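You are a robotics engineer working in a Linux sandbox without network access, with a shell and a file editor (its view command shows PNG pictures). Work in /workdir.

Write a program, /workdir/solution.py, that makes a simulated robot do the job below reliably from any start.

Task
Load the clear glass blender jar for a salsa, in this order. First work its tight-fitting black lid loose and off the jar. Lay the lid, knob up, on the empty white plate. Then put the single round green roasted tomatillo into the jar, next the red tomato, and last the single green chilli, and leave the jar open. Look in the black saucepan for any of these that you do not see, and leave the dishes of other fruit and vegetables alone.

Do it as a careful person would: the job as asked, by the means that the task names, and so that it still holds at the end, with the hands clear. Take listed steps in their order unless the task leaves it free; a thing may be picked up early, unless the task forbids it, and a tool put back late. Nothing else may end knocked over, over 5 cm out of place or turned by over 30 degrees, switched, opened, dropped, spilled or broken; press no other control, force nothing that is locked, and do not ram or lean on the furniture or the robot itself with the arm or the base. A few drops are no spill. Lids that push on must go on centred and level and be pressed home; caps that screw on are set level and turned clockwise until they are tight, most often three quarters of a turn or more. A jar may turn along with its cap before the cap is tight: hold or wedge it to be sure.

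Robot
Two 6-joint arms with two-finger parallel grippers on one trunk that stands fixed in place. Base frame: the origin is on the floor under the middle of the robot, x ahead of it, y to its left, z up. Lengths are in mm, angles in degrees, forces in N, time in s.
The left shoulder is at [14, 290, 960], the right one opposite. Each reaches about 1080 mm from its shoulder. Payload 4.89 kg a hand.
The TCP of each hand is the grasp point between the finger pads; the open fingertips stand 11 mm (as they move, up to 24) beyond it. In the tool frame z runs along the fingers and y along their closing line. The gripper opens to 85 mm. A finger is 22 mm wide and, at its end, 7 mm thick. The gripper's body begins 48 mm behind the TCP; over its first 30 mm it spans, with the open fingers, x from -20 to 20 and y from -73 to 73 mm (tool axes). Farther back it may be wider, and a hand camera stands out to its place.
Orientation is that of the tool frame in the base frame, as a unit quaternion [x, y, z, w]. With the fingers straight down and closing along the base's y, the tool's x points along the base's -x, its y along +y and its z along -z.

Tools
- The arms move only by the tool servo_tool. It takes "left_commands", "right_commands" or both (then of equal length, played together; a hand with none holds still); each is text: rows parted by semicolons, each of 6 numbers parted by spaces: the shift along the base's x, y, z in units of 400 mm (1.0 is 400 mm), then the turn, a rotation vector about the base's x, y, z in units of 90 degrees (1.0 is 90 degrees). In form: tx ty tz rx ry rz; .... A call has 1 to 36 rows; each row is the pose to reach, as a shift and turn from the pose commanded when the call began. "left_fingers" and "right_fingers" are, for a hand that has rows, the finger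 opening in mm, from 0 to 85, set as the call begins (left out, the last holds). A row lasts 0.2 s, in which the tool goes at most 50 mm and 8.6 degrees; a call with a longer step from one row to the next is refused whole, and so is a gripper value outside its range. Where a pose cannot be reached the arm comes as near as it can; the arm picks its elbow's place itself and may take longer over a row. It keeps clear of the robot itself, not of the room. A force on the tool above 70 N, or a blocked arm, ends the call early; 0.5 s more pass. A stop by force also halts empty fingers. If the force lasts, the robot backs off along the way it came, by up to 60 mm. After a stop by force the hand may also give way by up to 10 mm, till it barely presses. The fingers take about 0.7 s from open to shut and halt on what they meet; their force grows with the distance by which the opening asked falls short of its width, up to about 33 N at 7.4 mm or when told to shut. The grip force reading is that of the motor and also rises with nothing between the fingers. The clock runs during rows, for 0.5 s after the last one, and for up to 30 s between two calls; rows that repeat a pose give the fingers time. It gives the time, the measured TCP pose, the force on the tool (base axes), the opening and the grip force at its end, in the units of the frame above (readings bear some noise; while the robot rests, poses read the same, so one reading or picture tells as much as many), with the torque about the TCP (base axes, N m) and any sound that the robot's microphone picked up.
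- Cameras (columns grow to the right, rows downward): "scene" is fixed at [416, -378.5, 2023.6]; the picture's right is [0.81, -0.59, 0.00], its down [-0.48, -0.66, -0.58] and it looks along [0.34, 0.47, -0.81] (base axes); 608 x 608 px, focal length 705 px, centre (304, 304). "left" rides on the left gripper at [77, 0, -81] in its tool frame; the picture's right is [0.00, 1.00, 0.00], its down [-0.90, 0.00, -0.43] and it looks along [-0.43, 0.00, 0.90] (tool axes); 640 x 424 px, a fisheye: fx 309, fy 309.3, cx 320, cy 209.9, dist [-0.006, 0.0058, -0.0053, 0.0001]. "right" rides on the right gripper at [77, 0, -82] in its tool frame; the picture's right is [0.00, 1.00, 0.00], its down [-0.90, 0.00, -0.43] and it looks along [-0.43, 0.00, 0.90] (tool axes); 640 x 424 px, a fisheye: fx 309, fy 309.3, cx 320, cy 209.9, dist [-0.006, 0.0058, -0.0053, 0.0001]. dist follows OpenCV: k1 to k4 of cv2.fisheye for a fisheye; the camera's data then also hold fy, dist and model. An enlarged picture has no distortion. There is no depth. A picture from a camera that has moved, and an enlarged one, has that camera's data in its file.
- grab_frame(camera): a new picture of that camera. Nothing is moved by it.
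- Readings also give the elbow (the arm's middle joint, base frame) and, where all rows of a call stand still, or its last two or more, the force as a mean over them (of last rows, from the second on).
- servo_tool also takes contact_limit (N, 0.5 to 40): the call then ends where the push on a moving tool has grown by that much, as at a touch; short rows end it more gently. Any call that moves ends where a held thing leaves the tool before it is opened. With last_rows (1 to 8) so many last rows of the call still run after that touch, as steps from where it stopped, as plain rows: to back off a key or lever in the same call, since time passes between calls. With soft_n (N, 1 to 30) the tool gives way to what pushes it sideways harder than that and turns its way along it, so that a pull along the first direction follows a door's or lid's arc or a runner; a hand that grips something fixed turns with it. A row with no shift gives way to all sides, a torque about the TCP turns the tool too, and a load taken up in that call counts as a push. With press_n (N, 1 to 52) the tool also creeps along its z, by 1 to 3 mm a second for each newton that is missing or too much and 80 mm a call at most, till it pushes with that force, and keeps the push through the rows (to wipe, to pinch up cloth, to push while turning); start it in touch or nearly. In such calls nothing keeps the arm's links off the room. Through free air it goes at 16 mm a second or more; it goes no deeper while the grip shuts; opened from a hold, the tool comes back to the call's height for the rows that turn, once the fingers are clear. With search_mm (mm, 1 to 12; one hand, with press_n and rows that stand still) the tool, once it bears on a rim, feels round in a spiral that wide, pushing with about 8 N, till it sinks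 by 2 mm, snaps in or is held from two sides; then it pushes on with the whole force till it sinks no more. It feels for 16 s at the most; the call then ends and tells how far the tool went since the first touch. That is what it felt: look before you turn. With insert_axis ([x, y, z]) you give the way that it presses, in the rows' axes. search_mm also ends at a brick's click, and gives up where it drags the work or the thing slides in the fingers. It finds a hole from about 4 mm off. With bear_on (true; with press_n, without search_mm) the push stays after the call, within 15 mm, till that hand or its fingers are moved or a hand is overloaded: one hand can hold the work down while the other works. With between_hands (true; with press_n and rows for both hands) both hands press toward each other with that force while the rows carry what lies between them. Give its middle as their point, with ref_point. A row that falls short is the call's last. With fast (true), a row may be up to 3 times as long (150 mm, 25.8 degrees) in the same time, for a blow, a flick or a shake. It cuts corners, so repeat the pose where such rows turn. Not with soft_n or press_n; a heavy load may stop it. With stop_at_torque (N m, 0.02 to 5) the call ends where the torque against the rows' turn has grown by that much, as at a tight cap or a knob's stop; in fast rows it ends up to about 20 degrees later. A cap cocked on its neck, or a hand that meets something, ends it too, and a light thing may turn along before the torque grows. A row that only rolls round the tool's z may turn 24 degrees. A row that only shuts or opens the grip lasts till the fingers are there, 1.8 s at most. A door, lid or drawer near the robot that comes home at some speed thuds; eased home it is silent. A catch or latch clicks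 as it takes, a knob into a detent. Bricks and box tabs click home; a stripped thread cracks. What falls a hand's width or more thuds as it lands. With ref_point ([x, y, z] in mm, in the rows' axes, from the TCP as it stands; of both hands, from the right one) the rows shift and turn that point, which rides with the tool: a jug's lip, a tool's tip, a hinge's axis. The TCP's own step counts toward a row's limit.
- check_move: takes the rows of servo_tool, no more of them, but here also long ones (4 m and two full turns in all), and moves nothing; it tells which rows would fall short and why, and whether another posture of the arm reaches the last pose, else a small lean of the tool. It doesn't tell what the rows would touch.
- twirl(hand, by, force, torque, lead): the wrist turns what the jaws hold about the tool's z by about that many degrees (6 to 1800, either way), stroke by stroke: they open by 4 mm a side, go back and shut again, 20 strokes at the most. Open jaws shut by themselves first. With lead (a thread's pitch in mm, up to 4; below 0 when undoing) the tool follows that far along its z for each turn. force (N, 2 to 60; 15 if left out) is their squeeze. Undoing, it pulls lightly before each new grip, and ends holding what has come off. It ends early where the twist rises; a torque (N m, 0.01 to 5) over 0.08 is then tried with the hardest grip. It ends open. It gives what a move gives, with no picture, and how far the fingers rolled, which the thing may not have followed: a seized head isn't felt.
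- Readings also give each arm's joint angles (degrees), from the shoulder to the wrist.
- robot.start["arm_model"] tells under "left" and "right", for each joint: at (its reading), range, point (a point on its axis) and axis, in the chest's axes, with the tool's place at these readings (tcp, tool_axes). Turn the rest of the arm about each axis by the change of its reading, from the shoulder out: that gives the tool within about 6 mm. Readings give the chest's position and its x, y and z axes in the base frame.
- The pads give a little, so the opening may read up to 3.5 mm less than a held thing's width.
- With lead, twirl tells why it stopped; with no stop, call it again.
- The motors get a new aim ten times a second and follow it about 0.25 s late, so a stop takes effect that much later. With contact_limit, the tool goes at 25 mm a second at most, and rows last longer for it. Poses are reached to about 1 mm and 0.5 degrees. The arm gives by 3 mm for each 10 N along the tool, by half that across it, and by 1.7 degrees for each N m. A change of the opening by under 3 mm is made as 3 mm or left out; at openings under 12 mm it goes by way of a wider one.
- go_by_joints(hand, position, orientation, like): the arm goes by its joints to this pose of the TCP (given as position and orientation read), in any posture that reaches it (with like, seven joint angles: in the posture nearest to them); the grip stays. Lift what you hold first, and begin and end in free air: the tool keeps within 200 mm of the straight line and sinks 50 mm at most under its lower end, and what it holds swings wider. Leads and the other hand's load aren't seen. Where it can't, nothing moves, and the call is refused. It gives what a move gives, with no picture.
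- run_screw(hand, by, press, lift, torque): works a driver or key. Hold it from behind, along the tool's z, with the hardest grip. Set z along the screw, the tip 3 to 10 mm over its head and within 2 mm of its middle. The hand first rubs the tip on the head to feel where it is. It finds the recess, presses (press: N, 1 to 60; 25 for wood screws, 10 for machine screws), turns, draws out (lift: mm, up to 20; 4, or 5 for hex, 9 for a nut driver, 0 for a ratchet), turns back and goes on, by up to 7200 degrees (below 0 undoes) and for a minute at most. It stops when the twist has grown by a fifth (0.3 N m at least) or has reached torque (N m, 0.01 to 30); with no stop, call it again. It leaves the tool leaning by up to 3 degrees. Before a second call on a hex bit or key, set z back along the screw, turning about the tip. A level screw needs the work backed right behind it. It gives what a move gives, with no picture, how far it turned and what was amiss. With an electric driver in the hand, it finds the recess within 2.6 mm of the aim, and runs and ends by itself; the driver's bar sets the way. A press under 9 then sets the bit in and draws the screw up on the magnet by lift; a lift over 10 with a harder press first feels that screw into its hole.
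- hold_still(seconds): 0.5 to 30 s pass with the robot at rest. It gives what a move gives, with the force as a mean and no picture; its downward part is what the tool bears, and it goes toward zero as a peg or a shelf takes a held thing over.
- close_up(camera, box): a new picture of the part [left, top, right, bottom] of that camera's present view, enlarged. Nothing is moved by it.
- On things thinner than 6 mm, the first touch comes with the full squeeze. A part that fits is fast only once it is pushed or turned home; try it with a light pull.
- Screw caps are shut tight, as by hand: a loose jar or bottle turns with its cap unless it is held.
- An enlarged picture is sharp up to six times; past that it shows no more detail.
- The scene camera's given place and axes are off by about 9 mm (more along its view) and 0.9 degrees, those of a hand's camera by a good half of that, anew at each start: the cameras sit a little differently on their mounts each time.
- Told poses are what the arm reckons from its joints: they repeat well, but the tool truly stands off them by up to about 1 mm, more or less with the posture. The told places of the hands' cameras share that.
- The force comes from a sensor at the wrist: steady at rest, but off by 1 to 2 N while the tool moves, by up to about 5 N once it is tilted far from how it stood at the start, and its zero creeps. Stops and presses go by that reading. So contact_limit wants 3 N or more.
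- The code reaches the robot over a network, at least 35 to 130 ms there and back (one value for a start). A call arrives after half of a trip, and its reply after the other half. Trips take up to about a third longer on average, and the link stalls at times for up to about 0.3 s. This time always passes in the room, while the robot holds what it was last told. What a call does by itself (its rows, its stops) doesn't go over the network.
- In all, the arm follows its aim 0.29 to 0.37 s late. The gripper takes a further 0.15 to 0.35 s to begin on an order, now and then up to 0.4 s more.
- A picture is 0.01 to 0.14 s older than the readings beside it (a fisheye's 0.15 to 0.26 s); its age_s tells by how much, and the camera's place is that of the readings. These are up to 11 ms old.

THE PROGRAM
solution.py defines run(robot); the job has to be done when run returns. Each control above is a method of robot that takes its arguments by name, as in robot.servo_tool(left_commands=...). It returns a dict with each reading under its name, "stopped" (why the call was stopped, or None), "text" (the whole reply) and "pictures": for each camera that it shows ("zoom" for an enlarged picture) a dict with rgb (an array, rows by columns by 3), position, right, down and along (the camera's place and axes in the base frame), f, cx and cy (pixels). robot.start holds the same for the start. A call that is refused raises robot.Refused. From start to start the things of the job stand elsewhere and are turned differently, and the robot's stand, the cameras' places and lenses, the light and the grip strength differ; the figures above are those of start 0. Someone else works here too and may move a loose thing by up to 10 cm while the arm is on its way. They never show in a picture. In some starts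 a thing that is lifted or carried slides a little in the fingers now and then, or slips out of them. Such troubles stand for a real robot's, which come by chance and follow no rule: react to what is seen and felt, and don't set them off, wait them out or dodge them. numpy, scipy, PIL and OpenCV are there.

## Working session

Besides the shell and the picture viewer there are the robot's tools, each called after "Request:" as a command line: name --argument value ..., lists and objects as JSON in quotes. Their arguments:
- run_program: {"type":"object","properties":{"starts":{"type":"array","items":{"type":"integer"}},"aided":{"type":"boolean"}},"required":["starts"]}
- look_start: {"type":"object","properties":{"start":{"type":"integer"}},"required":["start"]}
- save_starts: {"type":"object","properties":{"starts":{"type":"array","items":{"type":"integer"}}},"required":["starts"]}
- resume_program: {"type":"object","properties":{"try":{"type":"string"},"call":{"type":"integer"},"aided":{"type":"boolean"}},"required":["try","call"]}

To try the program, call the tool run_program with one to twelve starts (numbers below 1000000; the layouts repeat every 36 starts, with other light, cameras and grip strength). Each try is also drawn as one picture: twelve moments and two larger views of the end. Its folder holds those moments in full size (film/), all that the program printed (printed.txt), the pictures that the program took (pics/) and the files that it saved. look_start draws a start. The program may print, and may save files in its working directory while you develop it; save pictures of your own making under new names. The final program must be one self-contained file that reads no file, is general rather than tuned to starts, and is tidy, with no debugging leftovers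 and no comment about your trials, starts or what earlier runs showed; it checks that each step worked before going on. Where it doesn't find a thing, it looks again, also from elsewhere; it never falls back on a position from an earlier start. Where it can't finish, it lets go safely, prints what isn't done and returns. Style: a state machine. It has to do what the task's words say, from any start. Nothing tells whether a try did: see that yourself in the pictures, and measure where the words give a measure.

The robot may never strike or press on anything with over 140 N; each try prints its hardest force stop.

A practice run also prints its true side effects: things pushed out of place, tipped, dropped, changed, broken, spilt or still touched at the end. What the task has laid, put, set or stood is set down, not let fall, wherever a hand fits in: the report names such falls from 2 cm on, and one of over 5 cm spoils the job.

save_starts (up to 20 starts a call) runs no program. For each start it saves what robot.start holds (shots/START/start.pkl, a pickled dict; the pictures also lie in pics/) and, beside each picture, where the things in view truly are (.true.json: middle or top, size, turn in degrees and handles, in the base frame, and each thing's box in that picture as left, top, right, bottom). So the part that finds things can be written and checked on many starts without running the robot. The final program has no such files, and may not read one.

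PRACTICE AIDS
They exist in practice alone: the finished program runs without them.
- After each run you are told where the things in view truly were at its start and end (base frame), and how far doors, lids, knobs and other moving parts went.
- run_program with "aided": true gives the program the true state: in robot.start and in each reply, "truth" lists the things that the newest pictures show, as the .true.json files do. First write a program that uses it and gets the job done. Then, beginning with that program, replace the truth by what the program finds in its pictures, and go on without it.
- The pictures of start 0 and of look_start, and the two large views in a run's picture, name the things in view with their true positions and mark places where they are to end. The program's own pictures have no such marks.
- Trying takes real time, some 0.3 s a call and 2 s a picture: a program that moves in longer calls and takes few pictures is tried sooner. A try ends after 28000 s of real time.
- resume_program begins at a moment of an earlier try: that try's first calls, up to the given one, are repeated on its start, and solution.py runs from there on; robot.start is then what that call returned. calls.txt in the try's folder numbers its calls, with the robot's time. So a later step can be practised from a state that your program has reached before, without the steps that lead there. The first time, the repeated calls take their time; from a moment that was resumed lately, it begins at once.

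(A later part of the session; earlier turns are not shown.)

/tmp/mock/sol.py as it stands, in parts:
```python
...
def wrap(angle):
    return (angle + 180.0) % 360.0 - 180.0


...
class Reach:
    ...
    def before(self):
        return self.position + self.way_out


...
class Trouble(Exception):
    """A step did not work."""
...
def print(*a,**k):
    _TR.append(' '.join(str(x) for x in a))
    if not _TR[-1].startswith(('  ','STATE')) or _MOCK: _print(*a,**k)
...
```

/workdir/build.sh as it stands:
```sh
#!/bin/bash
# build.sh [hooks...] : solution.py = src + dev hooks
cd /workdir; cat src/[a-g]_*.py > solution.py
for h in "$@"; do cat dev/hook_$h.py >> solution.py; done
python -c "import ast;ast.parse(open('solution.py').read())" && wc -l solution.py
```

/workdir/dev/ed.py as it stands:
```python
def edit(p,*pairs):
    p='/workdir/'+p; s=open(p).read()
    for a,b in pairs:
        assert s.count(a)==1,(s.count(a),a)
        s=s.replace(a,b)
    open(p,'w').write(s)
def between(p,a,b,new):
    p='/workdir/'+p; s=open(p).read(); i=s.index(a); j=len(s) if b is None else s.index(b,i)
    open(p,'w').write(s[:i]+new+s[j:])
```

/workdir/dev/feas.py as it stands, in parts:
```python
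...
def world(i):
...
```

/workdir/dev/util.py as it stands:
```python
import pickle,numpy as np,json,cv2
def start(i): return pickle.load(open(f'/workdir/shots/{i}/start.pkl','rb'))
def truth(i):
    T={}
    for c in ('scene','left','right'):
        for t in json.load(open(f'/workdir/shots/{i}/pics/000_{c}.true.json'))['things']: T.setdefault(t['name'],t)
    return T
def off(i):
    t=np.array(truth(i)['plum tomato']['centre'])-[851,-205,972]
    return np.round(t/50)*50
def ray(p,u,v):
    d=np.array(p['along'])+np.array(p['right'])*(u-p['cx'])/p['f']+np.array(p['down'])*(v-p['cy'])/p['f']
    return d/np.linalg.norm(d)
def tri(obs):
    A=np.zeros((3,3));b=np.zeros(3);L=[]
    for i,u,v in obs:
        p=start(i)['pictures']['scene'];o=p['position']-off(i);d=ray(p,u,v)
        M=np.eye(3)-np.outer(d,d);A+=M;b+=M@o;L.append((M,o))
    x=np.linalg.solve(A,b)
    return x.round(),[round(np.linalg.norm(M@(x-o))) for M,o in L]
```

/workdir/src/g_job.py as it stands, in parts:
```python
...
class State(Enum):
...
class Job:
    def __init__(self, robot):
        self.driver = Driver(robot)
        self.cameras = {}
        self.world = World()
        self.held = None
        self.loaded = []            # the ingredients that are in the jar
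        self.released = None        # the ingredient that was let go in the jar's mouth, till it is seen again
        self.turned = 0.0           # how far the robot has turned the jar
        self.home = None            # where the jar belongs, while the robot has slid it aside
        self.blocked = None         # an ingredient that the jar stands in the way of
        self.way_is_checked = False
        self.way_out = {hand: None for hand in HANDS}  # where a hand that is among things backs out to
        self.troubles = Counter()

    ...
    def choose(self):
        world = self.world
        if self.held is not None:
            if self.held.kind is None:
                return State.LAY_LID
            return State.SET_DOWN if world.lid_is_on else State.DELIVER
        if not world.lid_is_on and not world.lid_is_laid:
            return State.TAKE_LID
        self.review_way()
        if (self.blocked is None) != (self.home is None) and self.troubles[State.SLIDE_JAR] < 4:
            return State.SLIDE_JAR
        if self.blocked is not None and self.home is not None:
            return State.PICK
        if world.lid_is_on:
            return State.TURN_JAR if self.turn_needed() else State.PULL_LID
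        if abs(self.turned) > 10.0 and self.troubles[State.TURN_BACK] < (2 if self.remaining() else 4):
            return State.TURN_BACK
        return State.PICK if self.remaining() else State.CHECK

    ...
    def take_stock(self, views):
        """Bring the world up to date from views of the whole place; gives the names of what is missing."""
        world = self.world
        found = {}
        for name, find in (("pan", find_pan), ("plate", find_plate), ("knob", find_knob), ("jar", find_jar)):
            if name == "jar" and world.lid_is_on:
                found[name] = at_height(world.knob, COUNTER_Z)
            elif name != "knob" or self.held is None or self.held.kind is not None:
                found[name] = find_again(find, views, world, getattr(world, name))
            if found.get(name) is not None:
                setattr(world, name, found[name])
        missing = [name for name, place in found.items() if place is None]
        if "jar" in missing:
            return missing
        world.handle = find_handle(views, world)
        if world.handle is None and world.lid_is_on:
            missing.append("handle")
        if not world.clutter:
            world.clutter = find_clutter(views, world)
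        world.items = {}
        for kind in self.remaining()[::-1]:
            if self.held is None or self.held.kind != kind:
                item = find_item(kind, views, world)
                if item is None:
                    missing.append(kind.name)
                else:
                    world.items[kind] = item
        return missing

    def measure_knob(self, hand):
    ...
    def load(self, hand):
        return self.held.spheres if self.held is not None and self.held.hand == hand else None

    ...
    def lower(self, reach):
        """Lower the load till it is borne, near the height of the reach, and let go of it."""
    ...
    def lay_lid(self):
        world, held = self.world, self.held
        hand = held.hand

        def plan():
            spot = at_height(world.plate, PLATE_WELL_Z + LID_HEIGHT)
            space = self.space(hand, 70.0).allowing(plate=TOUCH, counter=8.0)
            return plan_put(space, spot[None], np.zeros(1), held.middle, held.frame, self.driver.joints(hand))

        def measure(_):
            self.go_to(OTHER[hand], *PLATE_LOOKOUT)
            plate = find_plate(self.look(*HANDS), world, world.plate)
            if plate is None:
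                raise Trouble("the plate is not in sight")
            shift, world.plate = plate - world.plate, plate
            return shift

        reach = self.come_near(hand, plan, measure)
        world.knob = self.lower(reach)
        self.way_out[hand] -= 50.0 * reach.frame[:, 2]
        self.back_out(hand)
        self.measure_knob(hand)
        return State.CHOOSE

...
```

```bash
cd /workdir && awk '/STATE slide_jar/{f=1} /STATE (pick|check)/{f=0} f' runs/029_start75/trace.txt | cut -c1-220; echo ------; awk '/STATE slide_jar/{f=1} /STATE (pick|check)/{f=0} f' runs/029_start83/trace.txt | cut -c1-220
```

```text
STATE slide_jar t=184
  #95 191.1 r rows11 {'right_fingers': 85.0} [499.9, -449.9, 1340.4] F [1.2, 1.4, -0.3] op 85.2 0.0  
  #96 194.4 l rows10 {'left_fingers': 36.0} [848.1, 171.3, 1186.8] F [-0.6, 0.8, 0.4] op 36.4 0.0  
  #97 grab_frame left
  #98 grab_frame right
  SEE find_jar  [914.4 201.  900. ]  0.55 err 1
  #99 197.8 l rows3 {'contact_limit': 6.0} [853.9, 166.4, 1133.1] F [-0.4, 0.6, 0.4] op 36.4 0.1  
  #100 199.2 l rows1 {'left_fingers': 0.0} [853.0, 166.8, 1133.0] F [-0.5, 1.1, 1.3] op 6.8 39.5   | jar [913, 174, 1018] y-97 t1 tomatillo [936, 210, 937] y63 t167
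  #101 200.3 l rows2  [853.0, 166.8, 1133.0] F [-0.3, 0.9, 1.2] op 6.8 39.8  
  #102 204.0 l rows10 {'contact_limit': 15.0} [793.8, 131.8, 1132.7] F [1.6, 1.8, 0.6] op 6.8 39.6   | jar [855, 139, 1018] y-97 t2 tomatillo [879, 176, 938] y62 t167 tomato [837, 162, 961] y-35 t130
  #103 205.1 l rows2  [793.9, 131.9, 1132.7] F [1.4, 1.8, 0.4] op 6.8 39.8  
  #104 206.5 l rows1 {'left_fingers': 36.0} [792.8, 131.7, 1133.7] F [-0.4, 0.8, 0.4] op 36.4 0.1   | jar [858, 140, 1017] y-97 t0
  #105 207.9 l rows4  [785.9, 136.9, 1187.7] F [-0.4, -0.2, -0.2] op 36.4 0.0  
  #106 grab_frame left
  #107 grab_frame right
  SEE find_jar  [860.  164.2 900. ]  0.53 err 1
STATE slide_jar t=244
  #126 246.2 r rows2 {'right_fingers': 85.0} [500.3, -450.0, 1340.6] F [0.4, 1.2, -0.5] op 85.2 0.1  
  #127 250.5 l rows16 {'left_fingers': 36.0} [793.8, 135.1, 1186.9] F [-1.2, 0.2, -0.1] op 36.8 0.0  
  #128 grab_frame left
  #129 grab_frame right
  SEE find_jar  [859.6 163.8 900. ]  0.56 err 1
  #130 253.9 l rows3 {'contact_limit': 6.0} [798.5, 128.0, 1132.8] F [-0.3, 0.1, 0.4] op 36.8 0.0  
  #131 255.3 l rows1 {'left_fingers': 0.0} [798.9, 128.4, 1132.9] F [-0.3, 1.2, 0.4] op 4.4 37.0   | jar [857, 134, 1018] y-104 t1 tomatillo [885, 165, 936] y55 t164 tomato [840, 160, 961] y-43 t129 chilli [877, 188, 951
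  #132 256.4 l rows2  [798.9, 128.3, 1132.9] F [-0.4, 1.2, 1.0] op 4.4 37.2  
  #133 259.9 l rows9 {'contact_limit': 15.0} [850.4, 165.0, 1133.4] F [-5.0, -2.4, 1.0] op 4.4 36.7   | jar [907, 169, 1018] y-104 t0 tomatillo [934, 199, 935] y55 t164 tomato [890, 194, 961] y-44 t129 chilli [927, 222, 
  #134 260.9 l rows2  [851.2, 165.3, 1133.3] F [-4.7, -1.8, 2.2] op 4.4 37.1  
  #135 262.8 l rows1 {'left_fingers': 36.0} [851.2, 165.4, 1133.3] F [-1.3, -0.2, 0.5] op 36.0 0.1  
  #136 264.2 l rows4  [845.7, 171.1, 1186.3] F [-1.0, 0.2, -0.2] op 36.0 0.0  
  #137 grab_frame left
  #138 grab_frame right
  SEE find_jar  [912.2 192.7 900. ]  0.5 err 2
------
STATE slide_jar t=191
  #91 201.0 r rows11 {'right_fingers': 85.0} [499.9, -450.4, 1340.0] F [0.2, -1.1, -1.6] op 84.8 0.0  
  #92 203.9 l rows9 {'left_fingers': 36.0} [835.6, 252.8, 1187.2] F [0.1, -0.6, 0.1] op 36.3 0.0  
  #93 grab_frame left
  #94 grab_frame right
  SEE find_jar  [848.5 181.9 900. ]  0.44 err 2
  #95 205.6 l rows2  [834.6, 254.0, 1178.8] F [0.0, -0.5, -0.3] op 36.3 0.0  
  #96 208.3 l rows3 {'contact_limit': 6.0} [842.9, 251.2, 1133.4] F [-0.3, -0.9, 0.4] op 36.3 0.1  
  #97 209.7 l rows1 {'left_fingers': 0.0} [842.8, 251.3, 1133.4] F [-0.3, -0.6, 0.6] op 5.7 35.8  
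  #98 210.8 l rows2  [842.8, 251.3, 1133.4] F [-0.5, -0.5, 0.8] op 5.7 36.2  
  #99 212.7 l rows10 {'contact_limit': 15.0} [844.1, 234.3, 1139.3] F [0.2, 0.6, -0.1] op 5.7 35.5 in row 4 (left hand): the force on the tool changed by as much as w  | jar [834, 153, 1019] y-128 t3 tomatillo [846, 152,
  #100 214.2 l rows4  [843.5, 235.3, 1138.6] F [0.3, 4.0, 6.2] op 5.7 36.2  
  #101 215.9 l rows1 {'left_fingers': 36.0} [843.3, 235.4, 1138.7] F [-0.1, -1.0, -0.3] op 35.9 0.0   | jar [834, 160, 1017] y-127 t0 tomato [852, 200, 948] y177 t5
  #102 217.3 l rows4  [834.8, 235.9, 1188.3] F [0.2, -1.2, -0.9] op 35.9 0.0  
  #103 grab_frame left
  #104 grab_frame right
  SEE find_jar  [848.2 178.  900. ]  0.45 err 1
STATE slide_jar t=217
  #105 225.1 l rows3 {'left_fingers': 36.0} [840.3, 251.0, 1186.8] F [-0.1, -1.1, -0.4] op 35.9 0.1  
  #106 grab_frame left
  #107 grab_frame right
  SEE find_jar  [848.5 178.8 900. ]  0.42 err 1
  #108 228.7 l rows3 {'contact_limit': 6.0} [847.8, 248.5, 1132.9] F [0.0, -0.8, 0.5] op 35.9 0.0  
  #109 230.2 l rows1 {'left_fingers': 0.0} [847.9, 248.2, 1133.0] F [0.5, -1.6, 0.4] op 6.7 36.7  
  #110 231.2 l rows2  [847.9, 248.2, 1133.0] F [0.6, -1.5, 0.6] op 6.7 36.8  
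  #111 235.0 l rows10 {'contact_limit': 15.0} [848.3, 179.9, 1133.8] F [-0.2, 3.2, 1.5] op 6.7 36.2   | jar [834, 93, 1018] y-128 t1 tomatillo [846, 88, 938] y-92 t168 tomato [852, 134, 949] y176 t5
  #112 236.1 l rows2  [848.3, 180.1, 1133.8] F [-0.1, 3.5, 1.8] op 6.7 37.5  
  #113 238.4 l rows1 {'left_fingers': 36.0} [848.3, 180.7, 1133.3] F [0.1, -0.9, -0.6] op 36.3 0.1  
  #114 239.8 l rows4  [839.9, 181.9, 1186.0] F [0.3, -1.3, -0.5] op 36.3 0.2  
  #115 grab_frame left
  #116 grab_frame right
  SEE find_jar  [848.8 112.4 900. ]  0.43 err 2
STATE slide_jar t=272
  #133 277.9 l rows20 {'left_fingers': 36.0} [834.6, 185.5, 1186.7] F [0.2, -1.2, 0.3] op 36.8 0.0  
  #134 grab_frame left
  #135 grab_frame right
  SEE find_jar  [848.9 112.5 900. ]  0.46 err 2
  #136 281.4 l rows3 {'contact_limit': 6.0} [843.1, 182.3, 1133.2] F [0.1, -0.9, 0.0] op 36.8 0.0  
  #137 282.9 l rows1 {'left_fingers': 0.0} [842.7, 182.1, 1133.3] F [1.3, -3.1, -0.4] op 4.8 35.1  
  #138 284.0 l rows2  [843.0, 181.8, 1133.3] F [1.4, -2.3, 0.0] op 4.8 35.3  
  #139 287.5 l rows9 {'contact_limit': 15.0} [841.7, 246.9, 1133.2] F [0.4, -3.9, -0.4] op 4.8 35.1   | jar [832, 158, 1018] y-128 t1 tomatillo [849, 151, 936] y-102 t165 tomato [851, 198, 948] y177 t8 chilli [853, 162, 
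  #140 288.6 l rows2  [841.7, 246.8, 1133.2] F [0.1, -4.1, -0.2] op 4.8 35.2  
  #141 290.1 l rows1 {'left_fingers': 36.0} [841.9, 247.7, 1133.2] F [0.4, -1.1, -0.6] op 35.9 0.0  
  #142 291.5 l rows4  [833.3, 250.1, 1186.9] F [0.2, -1.1, -0.7] op 35.9 0.1  
  #143 grab_frame left
  #144 grab_frame right
  SEE find_jar  [846.9 174.9 900. ]  0.44 err 1
```

```bash
cd /workdir && ls runs/029_start74 runs/029_start74/film; grep -n -E "jar \[|STATE" runs/029_start79/trace.txt | cut -c1-220 | head -60; cat dev/mockall.sh dev/mc.sh; wc -l dev/mock.py
```

```text
runs/029_start74:
calls.txt
film
film.png
log.pkl
pics
printed.txt
solution.py
trace.txt

runs/029_start74/film:
00_0s.png
01_18s.png
02_55s.png
03_75s.png
04_100s.png
05_119s.png
06_154s.png
07_191s.png
08_254s.png
09_301s.png
10_378s.png
11_424s.png
2:STATE calibrate t=0
24:STATE survey t=21
41:STATE pull_lid t=34
63:STATE lay_lid t=77
75:STATE pick t=93
86:STATE deliver t=114
92:STATE recover t=121
93:STATE peek t=121
94:  #61 124.6 r rows12 {'right_fingers': 85.0} [711.4, -8.5, 1177.7] F [-0.5, 0.0, -0.3] op 85.1 0.0   | jar [727, 61, 1017] y-137 t0
101:STATE survey t=127
118:STATE pick t=140
128:STATE deliver t=185
136:STATE peek t=197
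142:STATE pick t=201
152:STATE deliver t=220
161:STATE peek t=233
166:STATE pick t=235
176:STATE deliver t=256
185:STATE peek t=270
190:STATE check t=273
191:STATE survey t=273
#!/bin/bash
cd /workdir; A=(${@:-$(seq 0 35)}); a=(); b=(); for i in "${!A[@]}"; do if ((i%2)); then a+=(${A[$i]}); else b+=(${A[$i]}); fi; done
(timeout 560 python dev/mock.py ${b[@]} > /tmp/o0 2>&1 & ([ ${#a[@]} -gt 0 ] && timeout 560 python dev/mock.py ${a[@]} || true) > /tmp/o1 2>&1; wait)
cat /tmp/o0 /tmp/o1 | sed 's/calibrate survey //; s/pick deliver peek/PDP/g; s/The jar is loaded and open. . END//; s/ check survey//; s/pull_lid lay_lid/LID/' | paste - - | sort -n | cut -c1-330
#!/bin/bash
# mc.sh mode first last
cd /workdir; export MODE=$1
(python dev/mock.py $(seq $2 2 $3) > /tmp/mc0 2>&1 & python dev/mock.py $(seq $(($2+1)) 2 $3) > /tmp/mc1 2>&1; wait)
cat /tmp/mc0 /tmp/mc1 | sort -n > /tmp/mc_$1.txt; wc -l < /tmp/mc_$1.txt; grep -v "| clock" /tmp/mc_$1.txt | cut -c1-330
85 dev/mock.py
```

View /workdir/runs/029_start74/film.png

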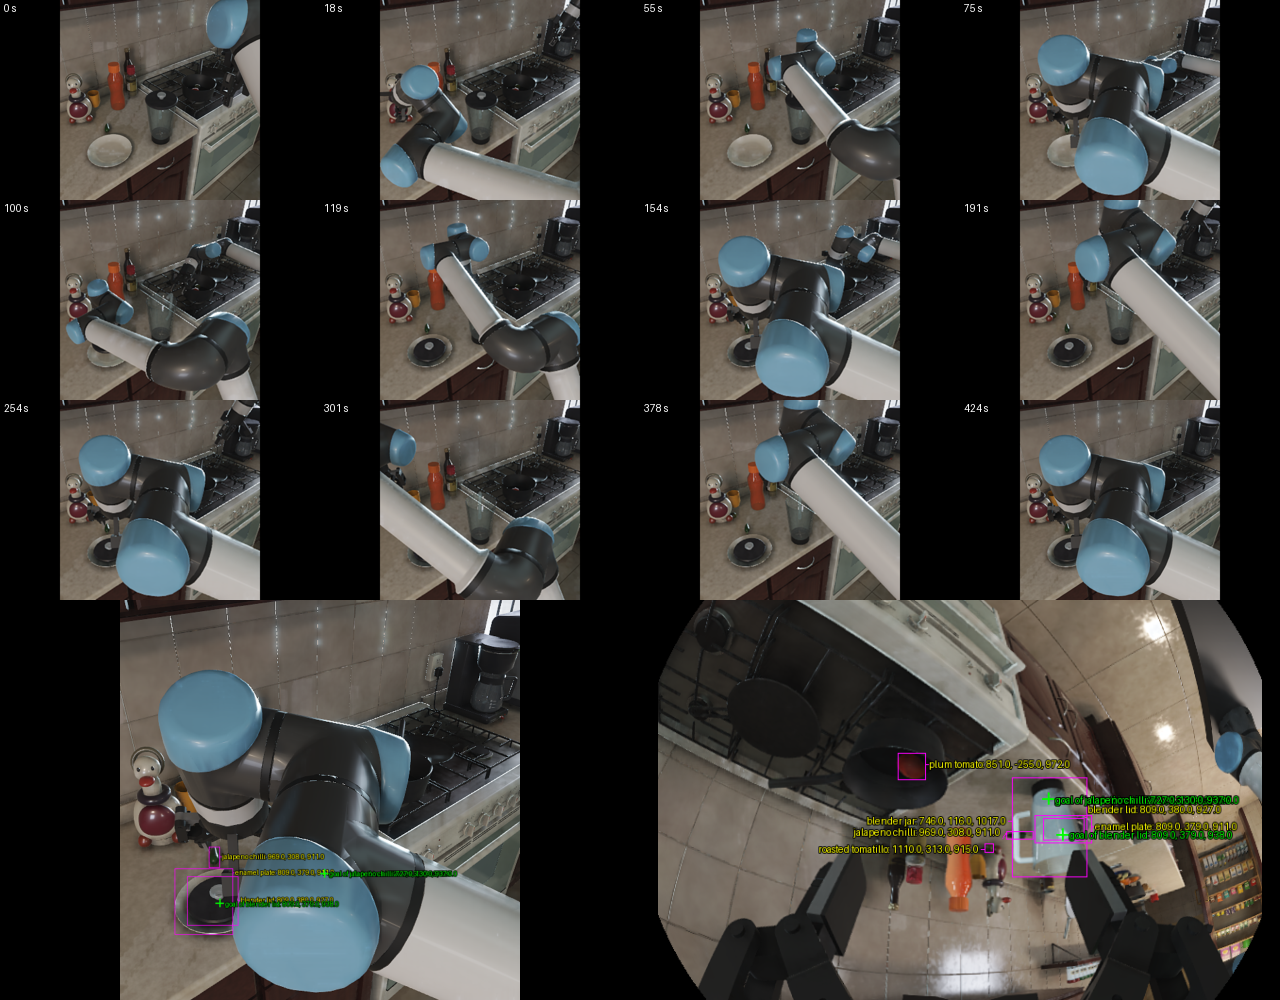

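```bash
cd /workdir && cat dev/mock.py; cat dev/hook_fault.py
```

```text
import sys,copy,io,contextlib,os,time; sys.path.insert(0,'/workdir/dev')
import util, numpy as np, glob
src=''.join(open(f).read() for f in sorted(glob.glob('/workdir/src/[a-g]_*.py')))+open('/workdir/dev/hook_log.py').read()+open('/workdir/dev/hook_truth.py').read()
src+='''
_MOCK=True
'''
os.makedirs('/tmp/mock',exist_ok=True); open('/tmp/mock/sol.py','w').write(src)
MODE=os.environ.get('MODE')
class Mock:
    class Refused(Exception): pass
    def __init__(s,i,M,seed=0):
        s.M=M; s.start=util.start(i); s.T=copy.deepcopy(util.truth(i)); s.start['truth']=copy.deepcopy(list(s.T.values()))
        s.r={k:v for k,v in s.start.items() if k not in('pictures','truth')}; s.att={}; s.lidon=True; s.clock=0
        s.rng=np.random.default_rng(seed); s.done=False; s.note=''; s.T0=copy.deepcopy(s.T); s.victim=s.rng.choice(['roasted tomatillo','plum tomato','jalapeno chilli'])
    def pose(s,h): return np.array(s.r[h+'_position']),s.M['Rotation'].from_quat(s.r[h+'_orientation']).as_matrix()
    def reply(s):
        s.r['clock']=s.clock; return {**copy.deepcopy(s.r),'truth':copy.deepcopy(list(s.T.values()))}
    def grab_frame(s,camera): return {'pictures':{camera:s.pose(camera)},'truth':copy.deepcopy(list(s.T.values()))}
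    def free(s,c,r,skip):
        M=s.M; w=M['_R'].job.world; o=M['_off'](); ax=M['_jar']()[0]
        ok=c[0]>648+o[0]+r*0.7 and c[1]>-35+o[1]+r*0.7 and c[0]<1230+o[0]-r
        for m,rr in [(s.T['enamel plate']['centre'],106),(s.T['jalapeno chilli']['centre'],30 if skip!='chilli' else -99),(ax,52 if skip!='jar' else -99)]+[(p[0],p[1]) for p in w.clutter]:
            ok&=np.linalg.norm(np.subtract(m[:2],c[:2]))>r+rr
        return ok
    def trouble(s,h,P1):
        M=s.M; rng=s.rng
        if MODE=='jar' and not s.done and not s.lidon and 'blender jar' not in s.att.values() and M['_R'].state=='lay_lid':
            s.done=True; ax=M['_jar']()[0]
            for _ in range(200):
                d=rng.uniform(50,100)*M['heading'](rng.uniform(0,360))
                if s.free(ax+d,60,'jar'): break
            else: return
            t=s.T['blender jar']; t['centre']=list(t['centre']+d); t['handles']=[list(t['handles'][0]+d)]; s.note='jar %s>%s'%(ax[:2].astype(int),(ax+d)[:2].astype(int))
        n=s.att.get(h)
        if MODE=='slip' and not s.done and n==s.victim and M['_R'].state=='deliver':
            s.done=True; t=s.T[n]; a=np.array(s.T0[n]['centre']); b=M['_jar']()[0]; w=M['_R'].job.world
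            for _ in range(200):
                c=a+rng.uniform(0,0.8)*(b-a)+rng.normal(0,45,3); r=np.linalg.norm((c-w.pan)[:2])
                if (s.free(c,22,'chilli' if 'chilli' in n else '') or c[1]<w.corner[1]-45 and c[0]>w.corner[0]+60 and not 72<r<135) and (n=='plum tomato' or np.linalg.norm((c-s.T['plum tomato']['centre'])[:2])>50): break
            c[2]=w.ground(c)+{'j':11,'p':25,'r':17}[n[0]]; t['centre']=list(c); t['yaw']=rng.uniform(-180,180); s.att.pop(h); s.r[h+'_grip_force']=0
            s.note='%s %s jar %s pan %s'%(n.split()[1],c.astype(int),b[:2].astype(int),w.pan[:2].astype(int))
    def hold_still(s,seconds): return s.reply()
    def servo_tool(s,**kw):
        M=s.M; Rot=M['Rotation']; h='left' if 'left_commands' in kw else 'right'
        rows=np.array([[float(v) for v in r.split()] for r in kw[h+'_commands'].split(';')]); assert len(rows)<=36
        p,R=s.pose(h); P=np.vstack([p,p+rows[:,:3]*400]); Q=np.concatenate([[R],Rot.from_rotvec(rows[:,3:]*90,degrees=True).as_matrix()@R])
        assert np.linalg.norm(np.diff(P,axis=0),axis=1).max()<=50, np.linalg.norm(np.diff(P,axis=0),axis=1)
        assert M['turn_between'](Q[1:],Q[:-1]).max()<=8.6, M['turn_between'](Q[1:],Q[:-1])
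        q=M['joints_for'](h,P,Q); assert np.isfinite(q).all() and (np.abs(q[:,5])<175).all(), q
        s.clock+=0.2*len(rows)+0.8+(np.linalg.norm(P[-1]-p)/25 if 'contact_limit' in kw else 0)
        f=kw.get(h+'_fingers')
        if f is not None:
            w=None; name=None
            J=s.T['blender jar']; ax=np.array(J['handles'][0])-106.7*M['heading'](J['yaw'])
            for n,wd,c in (('blender lid',39.5,s.T['blender lid']['handles'][0]),('blender jar',16,J['handles'][0]),('roasted tomatillo',36,None),('plum tomato',46.5,None),('jalapeno chilli',26,None)):
                c=s.T[n]['centre'] if c is None else c
                if np.linalg.norm(p-c)<25: w,name=wd,n
            if w is None and abs(np.linalg.norm((p-ax)[:2])-70)<7 and 1110<p[2]<1146: w,name=6,'blender jar'
            if w is not None and f<w: s.r[h+'_opening']=w; s.r[h+'_grip_force']=min(25,3*(w-f)); s.att[h]=name
            else:
                s.r[h+'_opening']=f; s.r[h+'_grip_force']=0; n=s.att.pop(h,None)
                if n and 'blender' not in n and s.T[n]['centre'][2]>1050: s.T[n]['centre'][2]=940
        P1,Q1=P[-1].copy(),Q[-1]
        if kw.get('contact_limit',99)<5 and h in s.att and P1[2]<990: P1[2]+=6
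        D=Q1@R.T; names=[s.att[h]] if h in s.att else []
        if names==['blender lid'] and s.lidon:
            if len(s.att)==2 and P1[2]>p[2]+10: s.lidon=False
            else: names.append('blender jar')
        for n in names:
            t=s.T[n]; t['centre']=list(P1+D@(np.array(t['centre'])-p)); t['yaw']=M['bearing'](D@M['heading'](t['yaw']))
            if 'handles' in t: t['handles']=[list(P1+D@(np.array(t['handles'][0])-p))]
        s.trouble(h,P1)
        s.r[h+'_position']=[round(float(v),1) for v in P1]; s.r[h+'_orientation']=list(Rot.from_matrix(Q1).as_quat())
        q=M['joints_for'](h,P1,Q1); s.r[h+'_joint angles']=[q[0],q[1],0,*q[2:]]
        return s.reply()
os.chdir('/tmp/mock')
for i in ([int(a) for a in sys.argv[1:]] or range(36)):
    M={'__name__':'__main__'}; exec(compile(src,'/tmp/mock/sol.py','exec'),M); m=Mock(i%36,M,i); b=io.StringIO()
    with contextlib.redirect_stdout(b): M['run'](m)
    o=b.getvalue(); open(f'/tmp/mock/{i}.txt','w').write(o)
    L=o.splitlines()
    if MODE:
        bad=[l for l in L if l.startswith(('Could','Not done','While','Trace')) and 'left the fingers' not in l or 'Error' in l]
        print(i,m.note,'slides',o.count('STATE slide_jar'),'|',*sorted(set(bad)),L[-1][4:],flush=True); continue
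    print(i,' '.join(l.split()[1] for l in L if l.startswith('STATE'))[:260]); print('    ',*[l for l in L if not l.startswith(('STATE','  #'))][-6:],sep=' / ',flush=True)


# ======================= DEV: fault injection =======================
_F={}
_review0=Job.review_way
def _review(self):
    _review0(self)
    if not _F:
        rng=np.random.default_rng(int(_R.start['pictures']['left']['rgb'].sum()))
        _F.update(victim=rng.choice(_VICTIMS),share=rng.uniform(0.25,0.8))
        if self.blocked is not None and _SKIP: self.blocked=None; _F['victim']=None
        print('FAULT',_F['victim'],round(_F['share'],2))
Job.review_way=_review
_travel0=Driver.travel
def _travel(self,hand,way,**o):
    j=_R.job; h=j.held
    if h is not None and h.hand==hand and (h.kind.name if h.kind else 'lid')==_F.get('victim') and _R.state in('deliver','lay_lid'):
        _F['victim']=None
        joints=np.vstack([np.linspace(a,b,400) for a,b in zip(way,way[1:])]); p,f,_=arm_shape(hand,joints[:int(len(joints)*_F['share'])])
        self.follow(hand,p,f); a=self.asked[hand]; print('DROP at',np.round(self.pose(hand)[0]))
        self.fingers(hand,self.opening(hand)+12); self.fingers(hand,a); return False
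    return _travel0(self,hand,way,**o)
Driver.travel=_travel
_VICTIMS=['lid','lid','tomato','tomatillo']; _SKIP=True
```

```bash
cd /workdir && for r in 029_start73 029_start75 029_start76 029_start78; do echo $r; grep -E "SEE find_item tomato " runs/$r/trace.txt; python - <<E
import pickle
L=pickle.load(open('/workdir/runs/$r/log.pkl','rb'))
print([ (e['n'],round(e['truth']['plum tomato']['yaw']%180),e['truth']['plum tomato']['tilt'],e['truth']['plum tomato']['centre'],e['truth']['plum tomato'].get('size')) for e in L if e.get('why')=='measure_item' and 'plum tomato' in e['truth']][1:2])
E
done; sed -n '/STATE pick t=1[3-6]/,/STATE deliver/p' runs/029_start73/trace.txt | cut -c1-200 | head -40
```

```text
029_start73
  SEE find_item tomato [ 853.8 -201.5  972. ] yaw 101 0.61 err 4
  SEE find_item tomato [ 849.8 -204.7  972. ] yaw 94 0.6 err 1
  SEE find_item tomato [ 850.7 -206.9  972. ] yaw 70 0.7 err 2
  SEE find_item tomato [ 851.3 -203.4  972. ] yaw 94 0.69 err 2
  SEE find_item tomato [ 849.8 -205.   972. ] yaw 81 0.7 err 1
  SEE find_item tomato [ 851.  -206.2  972. ] yaw 75 0.69 err 1
[(69, 85, 67, [851.0, -205.0, 972.0], [72.0, 50.0, 50.0])]
029_start75
  SEE find_item tomato [ 899.3 -204.2  972. ] yaw 91 0.54 err 2
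  SEE find_item tomato [ 900.2 -205.7  972. ] yaw 73 0.59 err 1
  SEE find_item tomato [ 899.9 -202.9  972. ] yaw 94 0.64 err 2
  SEE find_item tomato [ 899.6 -203.5  972. ] yaw 90 0.6 err 2
[(68, 85, 67, [901.0, -205.0, 972.0], [72.0, 50.0, 50.0])]
029_start76
  SEE find_item tomato [ 846.5 -204.6  972. ] yaw 91 0.58 err 5
  SEE find_item tomato [ 846.8 -205.2  972. ] yaw 97 0.57 err 4
  SEE find_item tomato [ 849.3 -204.9  972. ] yaw 80 0.64 err 2
  SEE find_item tomato [ 849.6 -203.4  972. ] yaw 92 0.66 err 2
  SEE find_item tomato [ 848.7 -205.3  972. ] yaw 85 0.63 err 2
[(90, 85, 67, [851.0, -205.0, 972.0], [72.0, 50.0, 50.0])]
029_start78
  SEE find_item tomato [ 899.7 -206.   972. ] yaw 90 0.59 err 2
  SEE find_item tomato [ 901.8 -204.7  972. ] yaw 98 0.6 err 1
  SEE find_item tomato [ 900.3 -204.7  972. ] yaw 84 0.67 err 1
  SEE find_item tomato [ 901.5 -203.2  972. ] yaw 92 0.68 err 2
[(94, 85, 67, [901.0, -205.0, 972.0], [72.0, 50.0, 50.0])]
STATE pick t=143
  #67 149.5 l rows18 {'left_fingers': 85.0} [500.1, 468.9, 1340.8] F [0.4, -1.8, 0.8] op 85.2 0.1  
  #68 153.6 r rows15 {'right_fingers': 70.0} [848.7, -213.0, 1069.2] F [-0.6, -0.6, -0.2] op 70.4 0.0  
  #69 grab_frame right
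  SEE find_pan  [ 849.9 -240.7  947. ]  0.71 err 1
  SEE find_item tomato [ 850.7 -206.9  972. ] yaw 70 0.7 err 2
  #70 155.9 r rows5 {'right_fingers': 70.0} [848.8, -215.7, 1068.9] F [-0.5, -0.6, -0.2] op 70.4 0.1  
  #71 grab_frame right
  SEE find_pan  [ 849.1 -242.6  947. ]  0.71 err 2
  SEE find_item tomato [ 851.3 -203.4  972. ] yaw 94 0.69 err 2
  #72 158.3 r rows5 {'right_fingers': 70.0} [852.3, -211.7, 1069.0] F [-0.1, -0.4, -0.1] op 70.4 0.0  
  #73 grab_frame right
  SEE find_pan  [ 849.9 -241.1  947. ]  0.71 err 1
  SEE find_item tomato [ 849.8 -205.   972. ] yaw 81 0.7 err 1
  #74 160.4 r rows4 {'right_fingers': 70.0} [849.6, -213.5, 1069.6] F [-0.5, -0.3, -0.3] op 70.4 0.0  
  #75 grab_frame right
  SEE find_pan  [ 850.6 -241.8  947. ]  0.71 err 1
  SEE find_item tomato [ 851.  -206.2  972. ] yaw 75 0.69 err 1
  #76 165.2 r rows4 {'contact_limit': 6.0} [851.0, -206.8, 979.4] F [-0.4, -0.3, 0.1] op 70.4 0.1  
  #77 166.8 r rows1 {'right_fingers': 50.0} [851.0, -206.9, 979.6] F [-0.4, -0.3, 0.2] op 50.4 0.1  
  #78 168.2 r rows1 {'right_fingers': 41.3} [851.0, -206.9, 980.2] F [-0.3, -0.1, 1.1] op 45.2 11.8  
  #79 170.0 r rows5  [851.2, -213.9, 1068.7] F [-0.3, -0.4, -1.7] op 45.2 10.8   | tomato [851, -213, 1060] y-95 t67
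STATE deliver t=170
```

```bash
cd /workdir && python - <<'E'
exec(open('dev/ed.py').read())
edit('src/g_job.py',
("""        world.items[kind] = item
        has_changed |= kind.is_long and abs(wrap(2.0 * (item.yaw - before.yaw))) > 24.0
""","""        turn = wrap(2.0 * (item.yaw - before.yaw)) / 2.0
        has_changed |= kind.is_long and abs(turn) > 18.0
        world.items[kind] = replace(item, yaw=before.yaw + turn / 2.0) if abs(turn) < 30.0 else item
"""),
("""        self.released = None        # the ingredient that was let go in the jar's mouth, till it is seen again
""","""        self.released = None        # the ingredient that was let go in the jar's mouth, till it is seen again
        self.lid_has_slipped = False
"""),
("""        if not world.lid_is_on and not world.lid_is_laid:
            return State.TAKE_LID
""","""        if not world.lid_is_on and (self.lid_has_slipped or not world.lid_is_laid):
            return State.TAKE_LID
"""),
("""            self.held = None
            raise Trouble("the load has left the fingers")
""","""            self.lid_has_slipped |= self.held.kind is None
            self.held = None
            raise Trouble("the load has left the fingers")
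"""),
("""        world.knob = self.lower(reach)
""","""        world.knob, self.lid_has_slipped = self.lower(reach), False
"""))
E
./build.sh log && timeout 570 dev/mc.sh slip 0 59
```

```text
2007 solution.py
```

```bash
cd /workdir && sleep 200; cat /tmp/mc0 /tmp/mc1 | sort -n | cut -c1-260; pgrep -fa mock.py
```

```text
0 chilli [983 237 911] jar [1021   98] pan [ 900 -241] slides 0 | clock 323 calls 172 cpu 11 troubles 1
1 tomato [757  -2 925] jar [708 138] pan [ 850 -241] slides 0 | clock 213 calls 118 cpu 30 troubles 1
2 chilli [892 155 911] jar [726 127] pan [ 850 -291] slides 0 | clock 242 calls 137 cpu 20 troubles 1
3 chilli [1073  152  911] jar [914 201] pan [ 900 -241] slides 4 | clock 341 calls 177 cpu 22 troubles 1
4 chilli [1011  439  911] jar [854 297] pan [ 850 -241] slides 0 | clock 259 calls 139 cpu 16 troubles 1
5 chilli [820 169 911] jar [820  91] pan [ 850 -241] slides 0 | clock 208 calls 117 cpu 21 troubles 1
6 tomato [ 807 -104  971] jar [979 182] pan [ 900 -241] slides 0 | clock 333 calls 167 cpu 16 troubles 1
7 chilli [780 157 911] jar [704  44] pan [ 800 -291] slides 0 | clock 233 calls 121 cpu 23 troubles 1
8 chilli [835 366 911] jar [832 146] pan [ 850 -241] slides 0 | clock 223 calls 119 cpu 17 troubles 1
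9 tomato [782 -98 971] jar [877 129] pan [ 850 -241] slides 0 | clock 231 calls 120 cpu 16 troubles 1
10 chilli [940  57 911] jar [777 120] pan [ 850 -241] slides 1 | clock 218 calls 120 cpu 26 troubles 1
11 tomatillo [ 927 -120  963] jar [847 183] pan [ 850 -241] slides 2 | clock 300 calls 153 cpu 26 troubles 1
12 tomato [ 874 -250  972] jar [908  89] pan [ 900 -291] slides 0 | clock 236 calls 120 cpu 11 troubles 1
13 chilli [924 251 911] jar [863  87] pan [ 850 -241] slides 0 | clock 272 calls 139 cpu 17 troubles 1
14 tomatillo [827 -87 963] jar [744 113] pan [ 850 -241] slides 0 | clock 254 calls 139 cpu 24 troubles 1
15 chilli [734  86 911] jar [776  17] pan [ 850 -291] slides 2 | clock 290 calls 163 cpu 32 troubles 1
16 tomato [ 876 -266  972] jar [903  15] pan [ 850 -291] slides 0 | clock 299 calls 158 cpu 17 troubles 1
17 chilli [997 132 911] jar [755 173] pan [ 850 -241] slides 2 | clock 328 calls 170 cpu 27 troubles 1
18 chilli [912  43 911] jar [803  37] pan [ 800 -291] slides 2 | clock 277 calls 147 cpu 27 troubles 1
19 tomato [ 784 -132  971] jar [725   2] pan [ 800 -291] slides 0 | clock 256 calls 138 cpu 31 troubles 1
20 chilli [1007  186  911] jar [827  62] pan [ 850 -291] slides 0 | clock 266 calls 139 cpu 17 troubles 1
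21 tomatillo [778 -10 917] jar [774 124] pan [ 900 -241] slides 0 | clock 256 calls 139 cpu 44 troubles 1
22 chilli [904 142 911] jar [759 210] pan [ 850 -241] slides 4 | clock 334 calls 177 cpu 39 troubles 1
23 tomatillo [886 -52 917] jar [825  38] pan [ 850 -291] slides 0 | clock 266 calls 140 cpu 27 troubles 1
24 tomato [788 -17 925] jar [880  36] pan [ 850 -241] slides 0 | clock 258 calls 138 cpu 23 troubles 1
25 tomato [ 777 -357  972] jar [712  31] pan [ 800 -291] slides 0 | clock 225 calls 119 cpu 28 troubles 1
26 chilli [1069  489  911] jar [947 124] pan [ 900 -241] slides 0 | clock 291 calls 150 cpu 12 troubles 1
27 tomatillo [822 -66 917] jar [797  97] pan [ 850 -441] slides 2 | clock 325 calls 170 cpu 33 troubles 1
28 tomato [ 837 -165  925] jar [867 -53] pan [ 800 -391] slides 0 | clock 275 calls 140 cpu 23 troubles 1
29 chilli [907 -33 911] jar [796 -57] pan [ 850 -341] slides 2 | clock 264 calls 144 cpu 31 troubles 1
30 tomatillo [830  23 917] jar [782 118] pan [ 900 -241] slides 0 | clock 254 calls 139 cpu 26 troubles 1
31 tomato [ 881 -233  972] jar [905  71] pan [ 850 -241] slides 0 | clock 226 calls 120 cpu 15 troubles 1
32 chilli [859 274 911] jar [761 132] pan [ 850 -291] slides 0 | clock 256 calls 137 cpu 19 troubles 1
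33 chilli [969 188 911] jar [874  58] pan [ 900 -241] slides 0 | clock 230 calls 119 cpu 15 troubles 1
34 tomatillo [1016  -14  917] jar [883  72] pan [ 900 -241] slides 2 | clock 316 calls 164 cpu 29 troubles 1
35 tomatillo [1007 -109  963] jar [983 103] pan [ 900 -241] slides 1 | clock 251 calls 124 cpu 29 troubles 1
36 tomato [966 -80 971] jar [1021   98] pan [ 900 -241] slides 0 | clock 353 calls 184 cpu 12 troubles 1
37 tomatillo [ 708 -201  963] jar [708 138] pan [ 850 -241] slides 0 | clock 227 calls 121 cpu 25 troubles 1
38 tomatillo [ 904 -251  964] jar [726 127] pan [ 850 -291] slides 0 | clock 253 calls 139 cpu 31 troubles 1
39 chilli [1021  145  911] jar [914 201] pan [ 900 -241] slides 4 | clock 345 calls 178 cpu 22 troubles 1
40 tomato [818 108 925] jar [854 297] pan [ 850 -241] slides 0 | clock 263 calls 139 cpu 21 troubles 1
41 tomato [832   0 925] jar [820  91] pan [ 850 -241] slides 0 | clock 214 calls 118 cpu 20 troubles 1
42 tomatillo [976  65 917] jar [979 182] pan [ 900 -241] slides 0 | clock 332 calls 166 cpu 18 troubles 1
44 chilli [900 405 911] jar [832 146] pan [ 850 -241] slides 0 | clock 222 calls 119 cpu 18 troubles 1
46 tomato [ 844 -203  972] jar [777 120] pan [ 850 -241] slides 1 | clock 219 calls 120 cpu 26 troubles 1
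48 tomatillo [933 -69 917] jar [908  89] pan [ 900 -291] slides 0 | clock 239 calls 121 cpu 18 troubles 1
```

```bash
cd /workdir && dev/mockall.sh 0 3 6 10 11 17 22 27 && ./build.sh log
```

```text
0 turn_jar turn_jar LID turn_back turn_back PDP pick deliver set_down PDP PDP	     /  clock 281 calls 152 cpu 9 troubles 0
3 slide_jar pick set_down slide_jar LID PDP PDP PDP	     /  clock 270 calls 135 cpu 13 troubles 0
6 turn_jar LID turn_back pick deliver set_down PDP pick deliver set_down PDP PDP	     /  clock 291 calls 147 cpu 15 troubles 0
10 slide_jar LID PDP PDP PDP	     /  clock 181 calls 101 cpu 22 troubles 0
11 slide_jar pick set_down slide_jar LID PDP PDP PDP	     /  clock 256 calls 133 cpu 21 troubles 0
17 slide_jar pick set_down slide_jar turn_jar LID turn_back PDP PDP PDP	     /  clock 287 calls 150 cpu 23 troubles 0
22 slide_jar pick set_down slide_jar LID PDP PDP PDP	     /  clock 255 calls 133 cpu 23 troubles 0
27 slide_jar pick set_down slide_jar turn_jar LID turn_back PDP PDP PDP	     /  clock 281 calls 150 cpu 27 troubles 0
2007 solution.py
```

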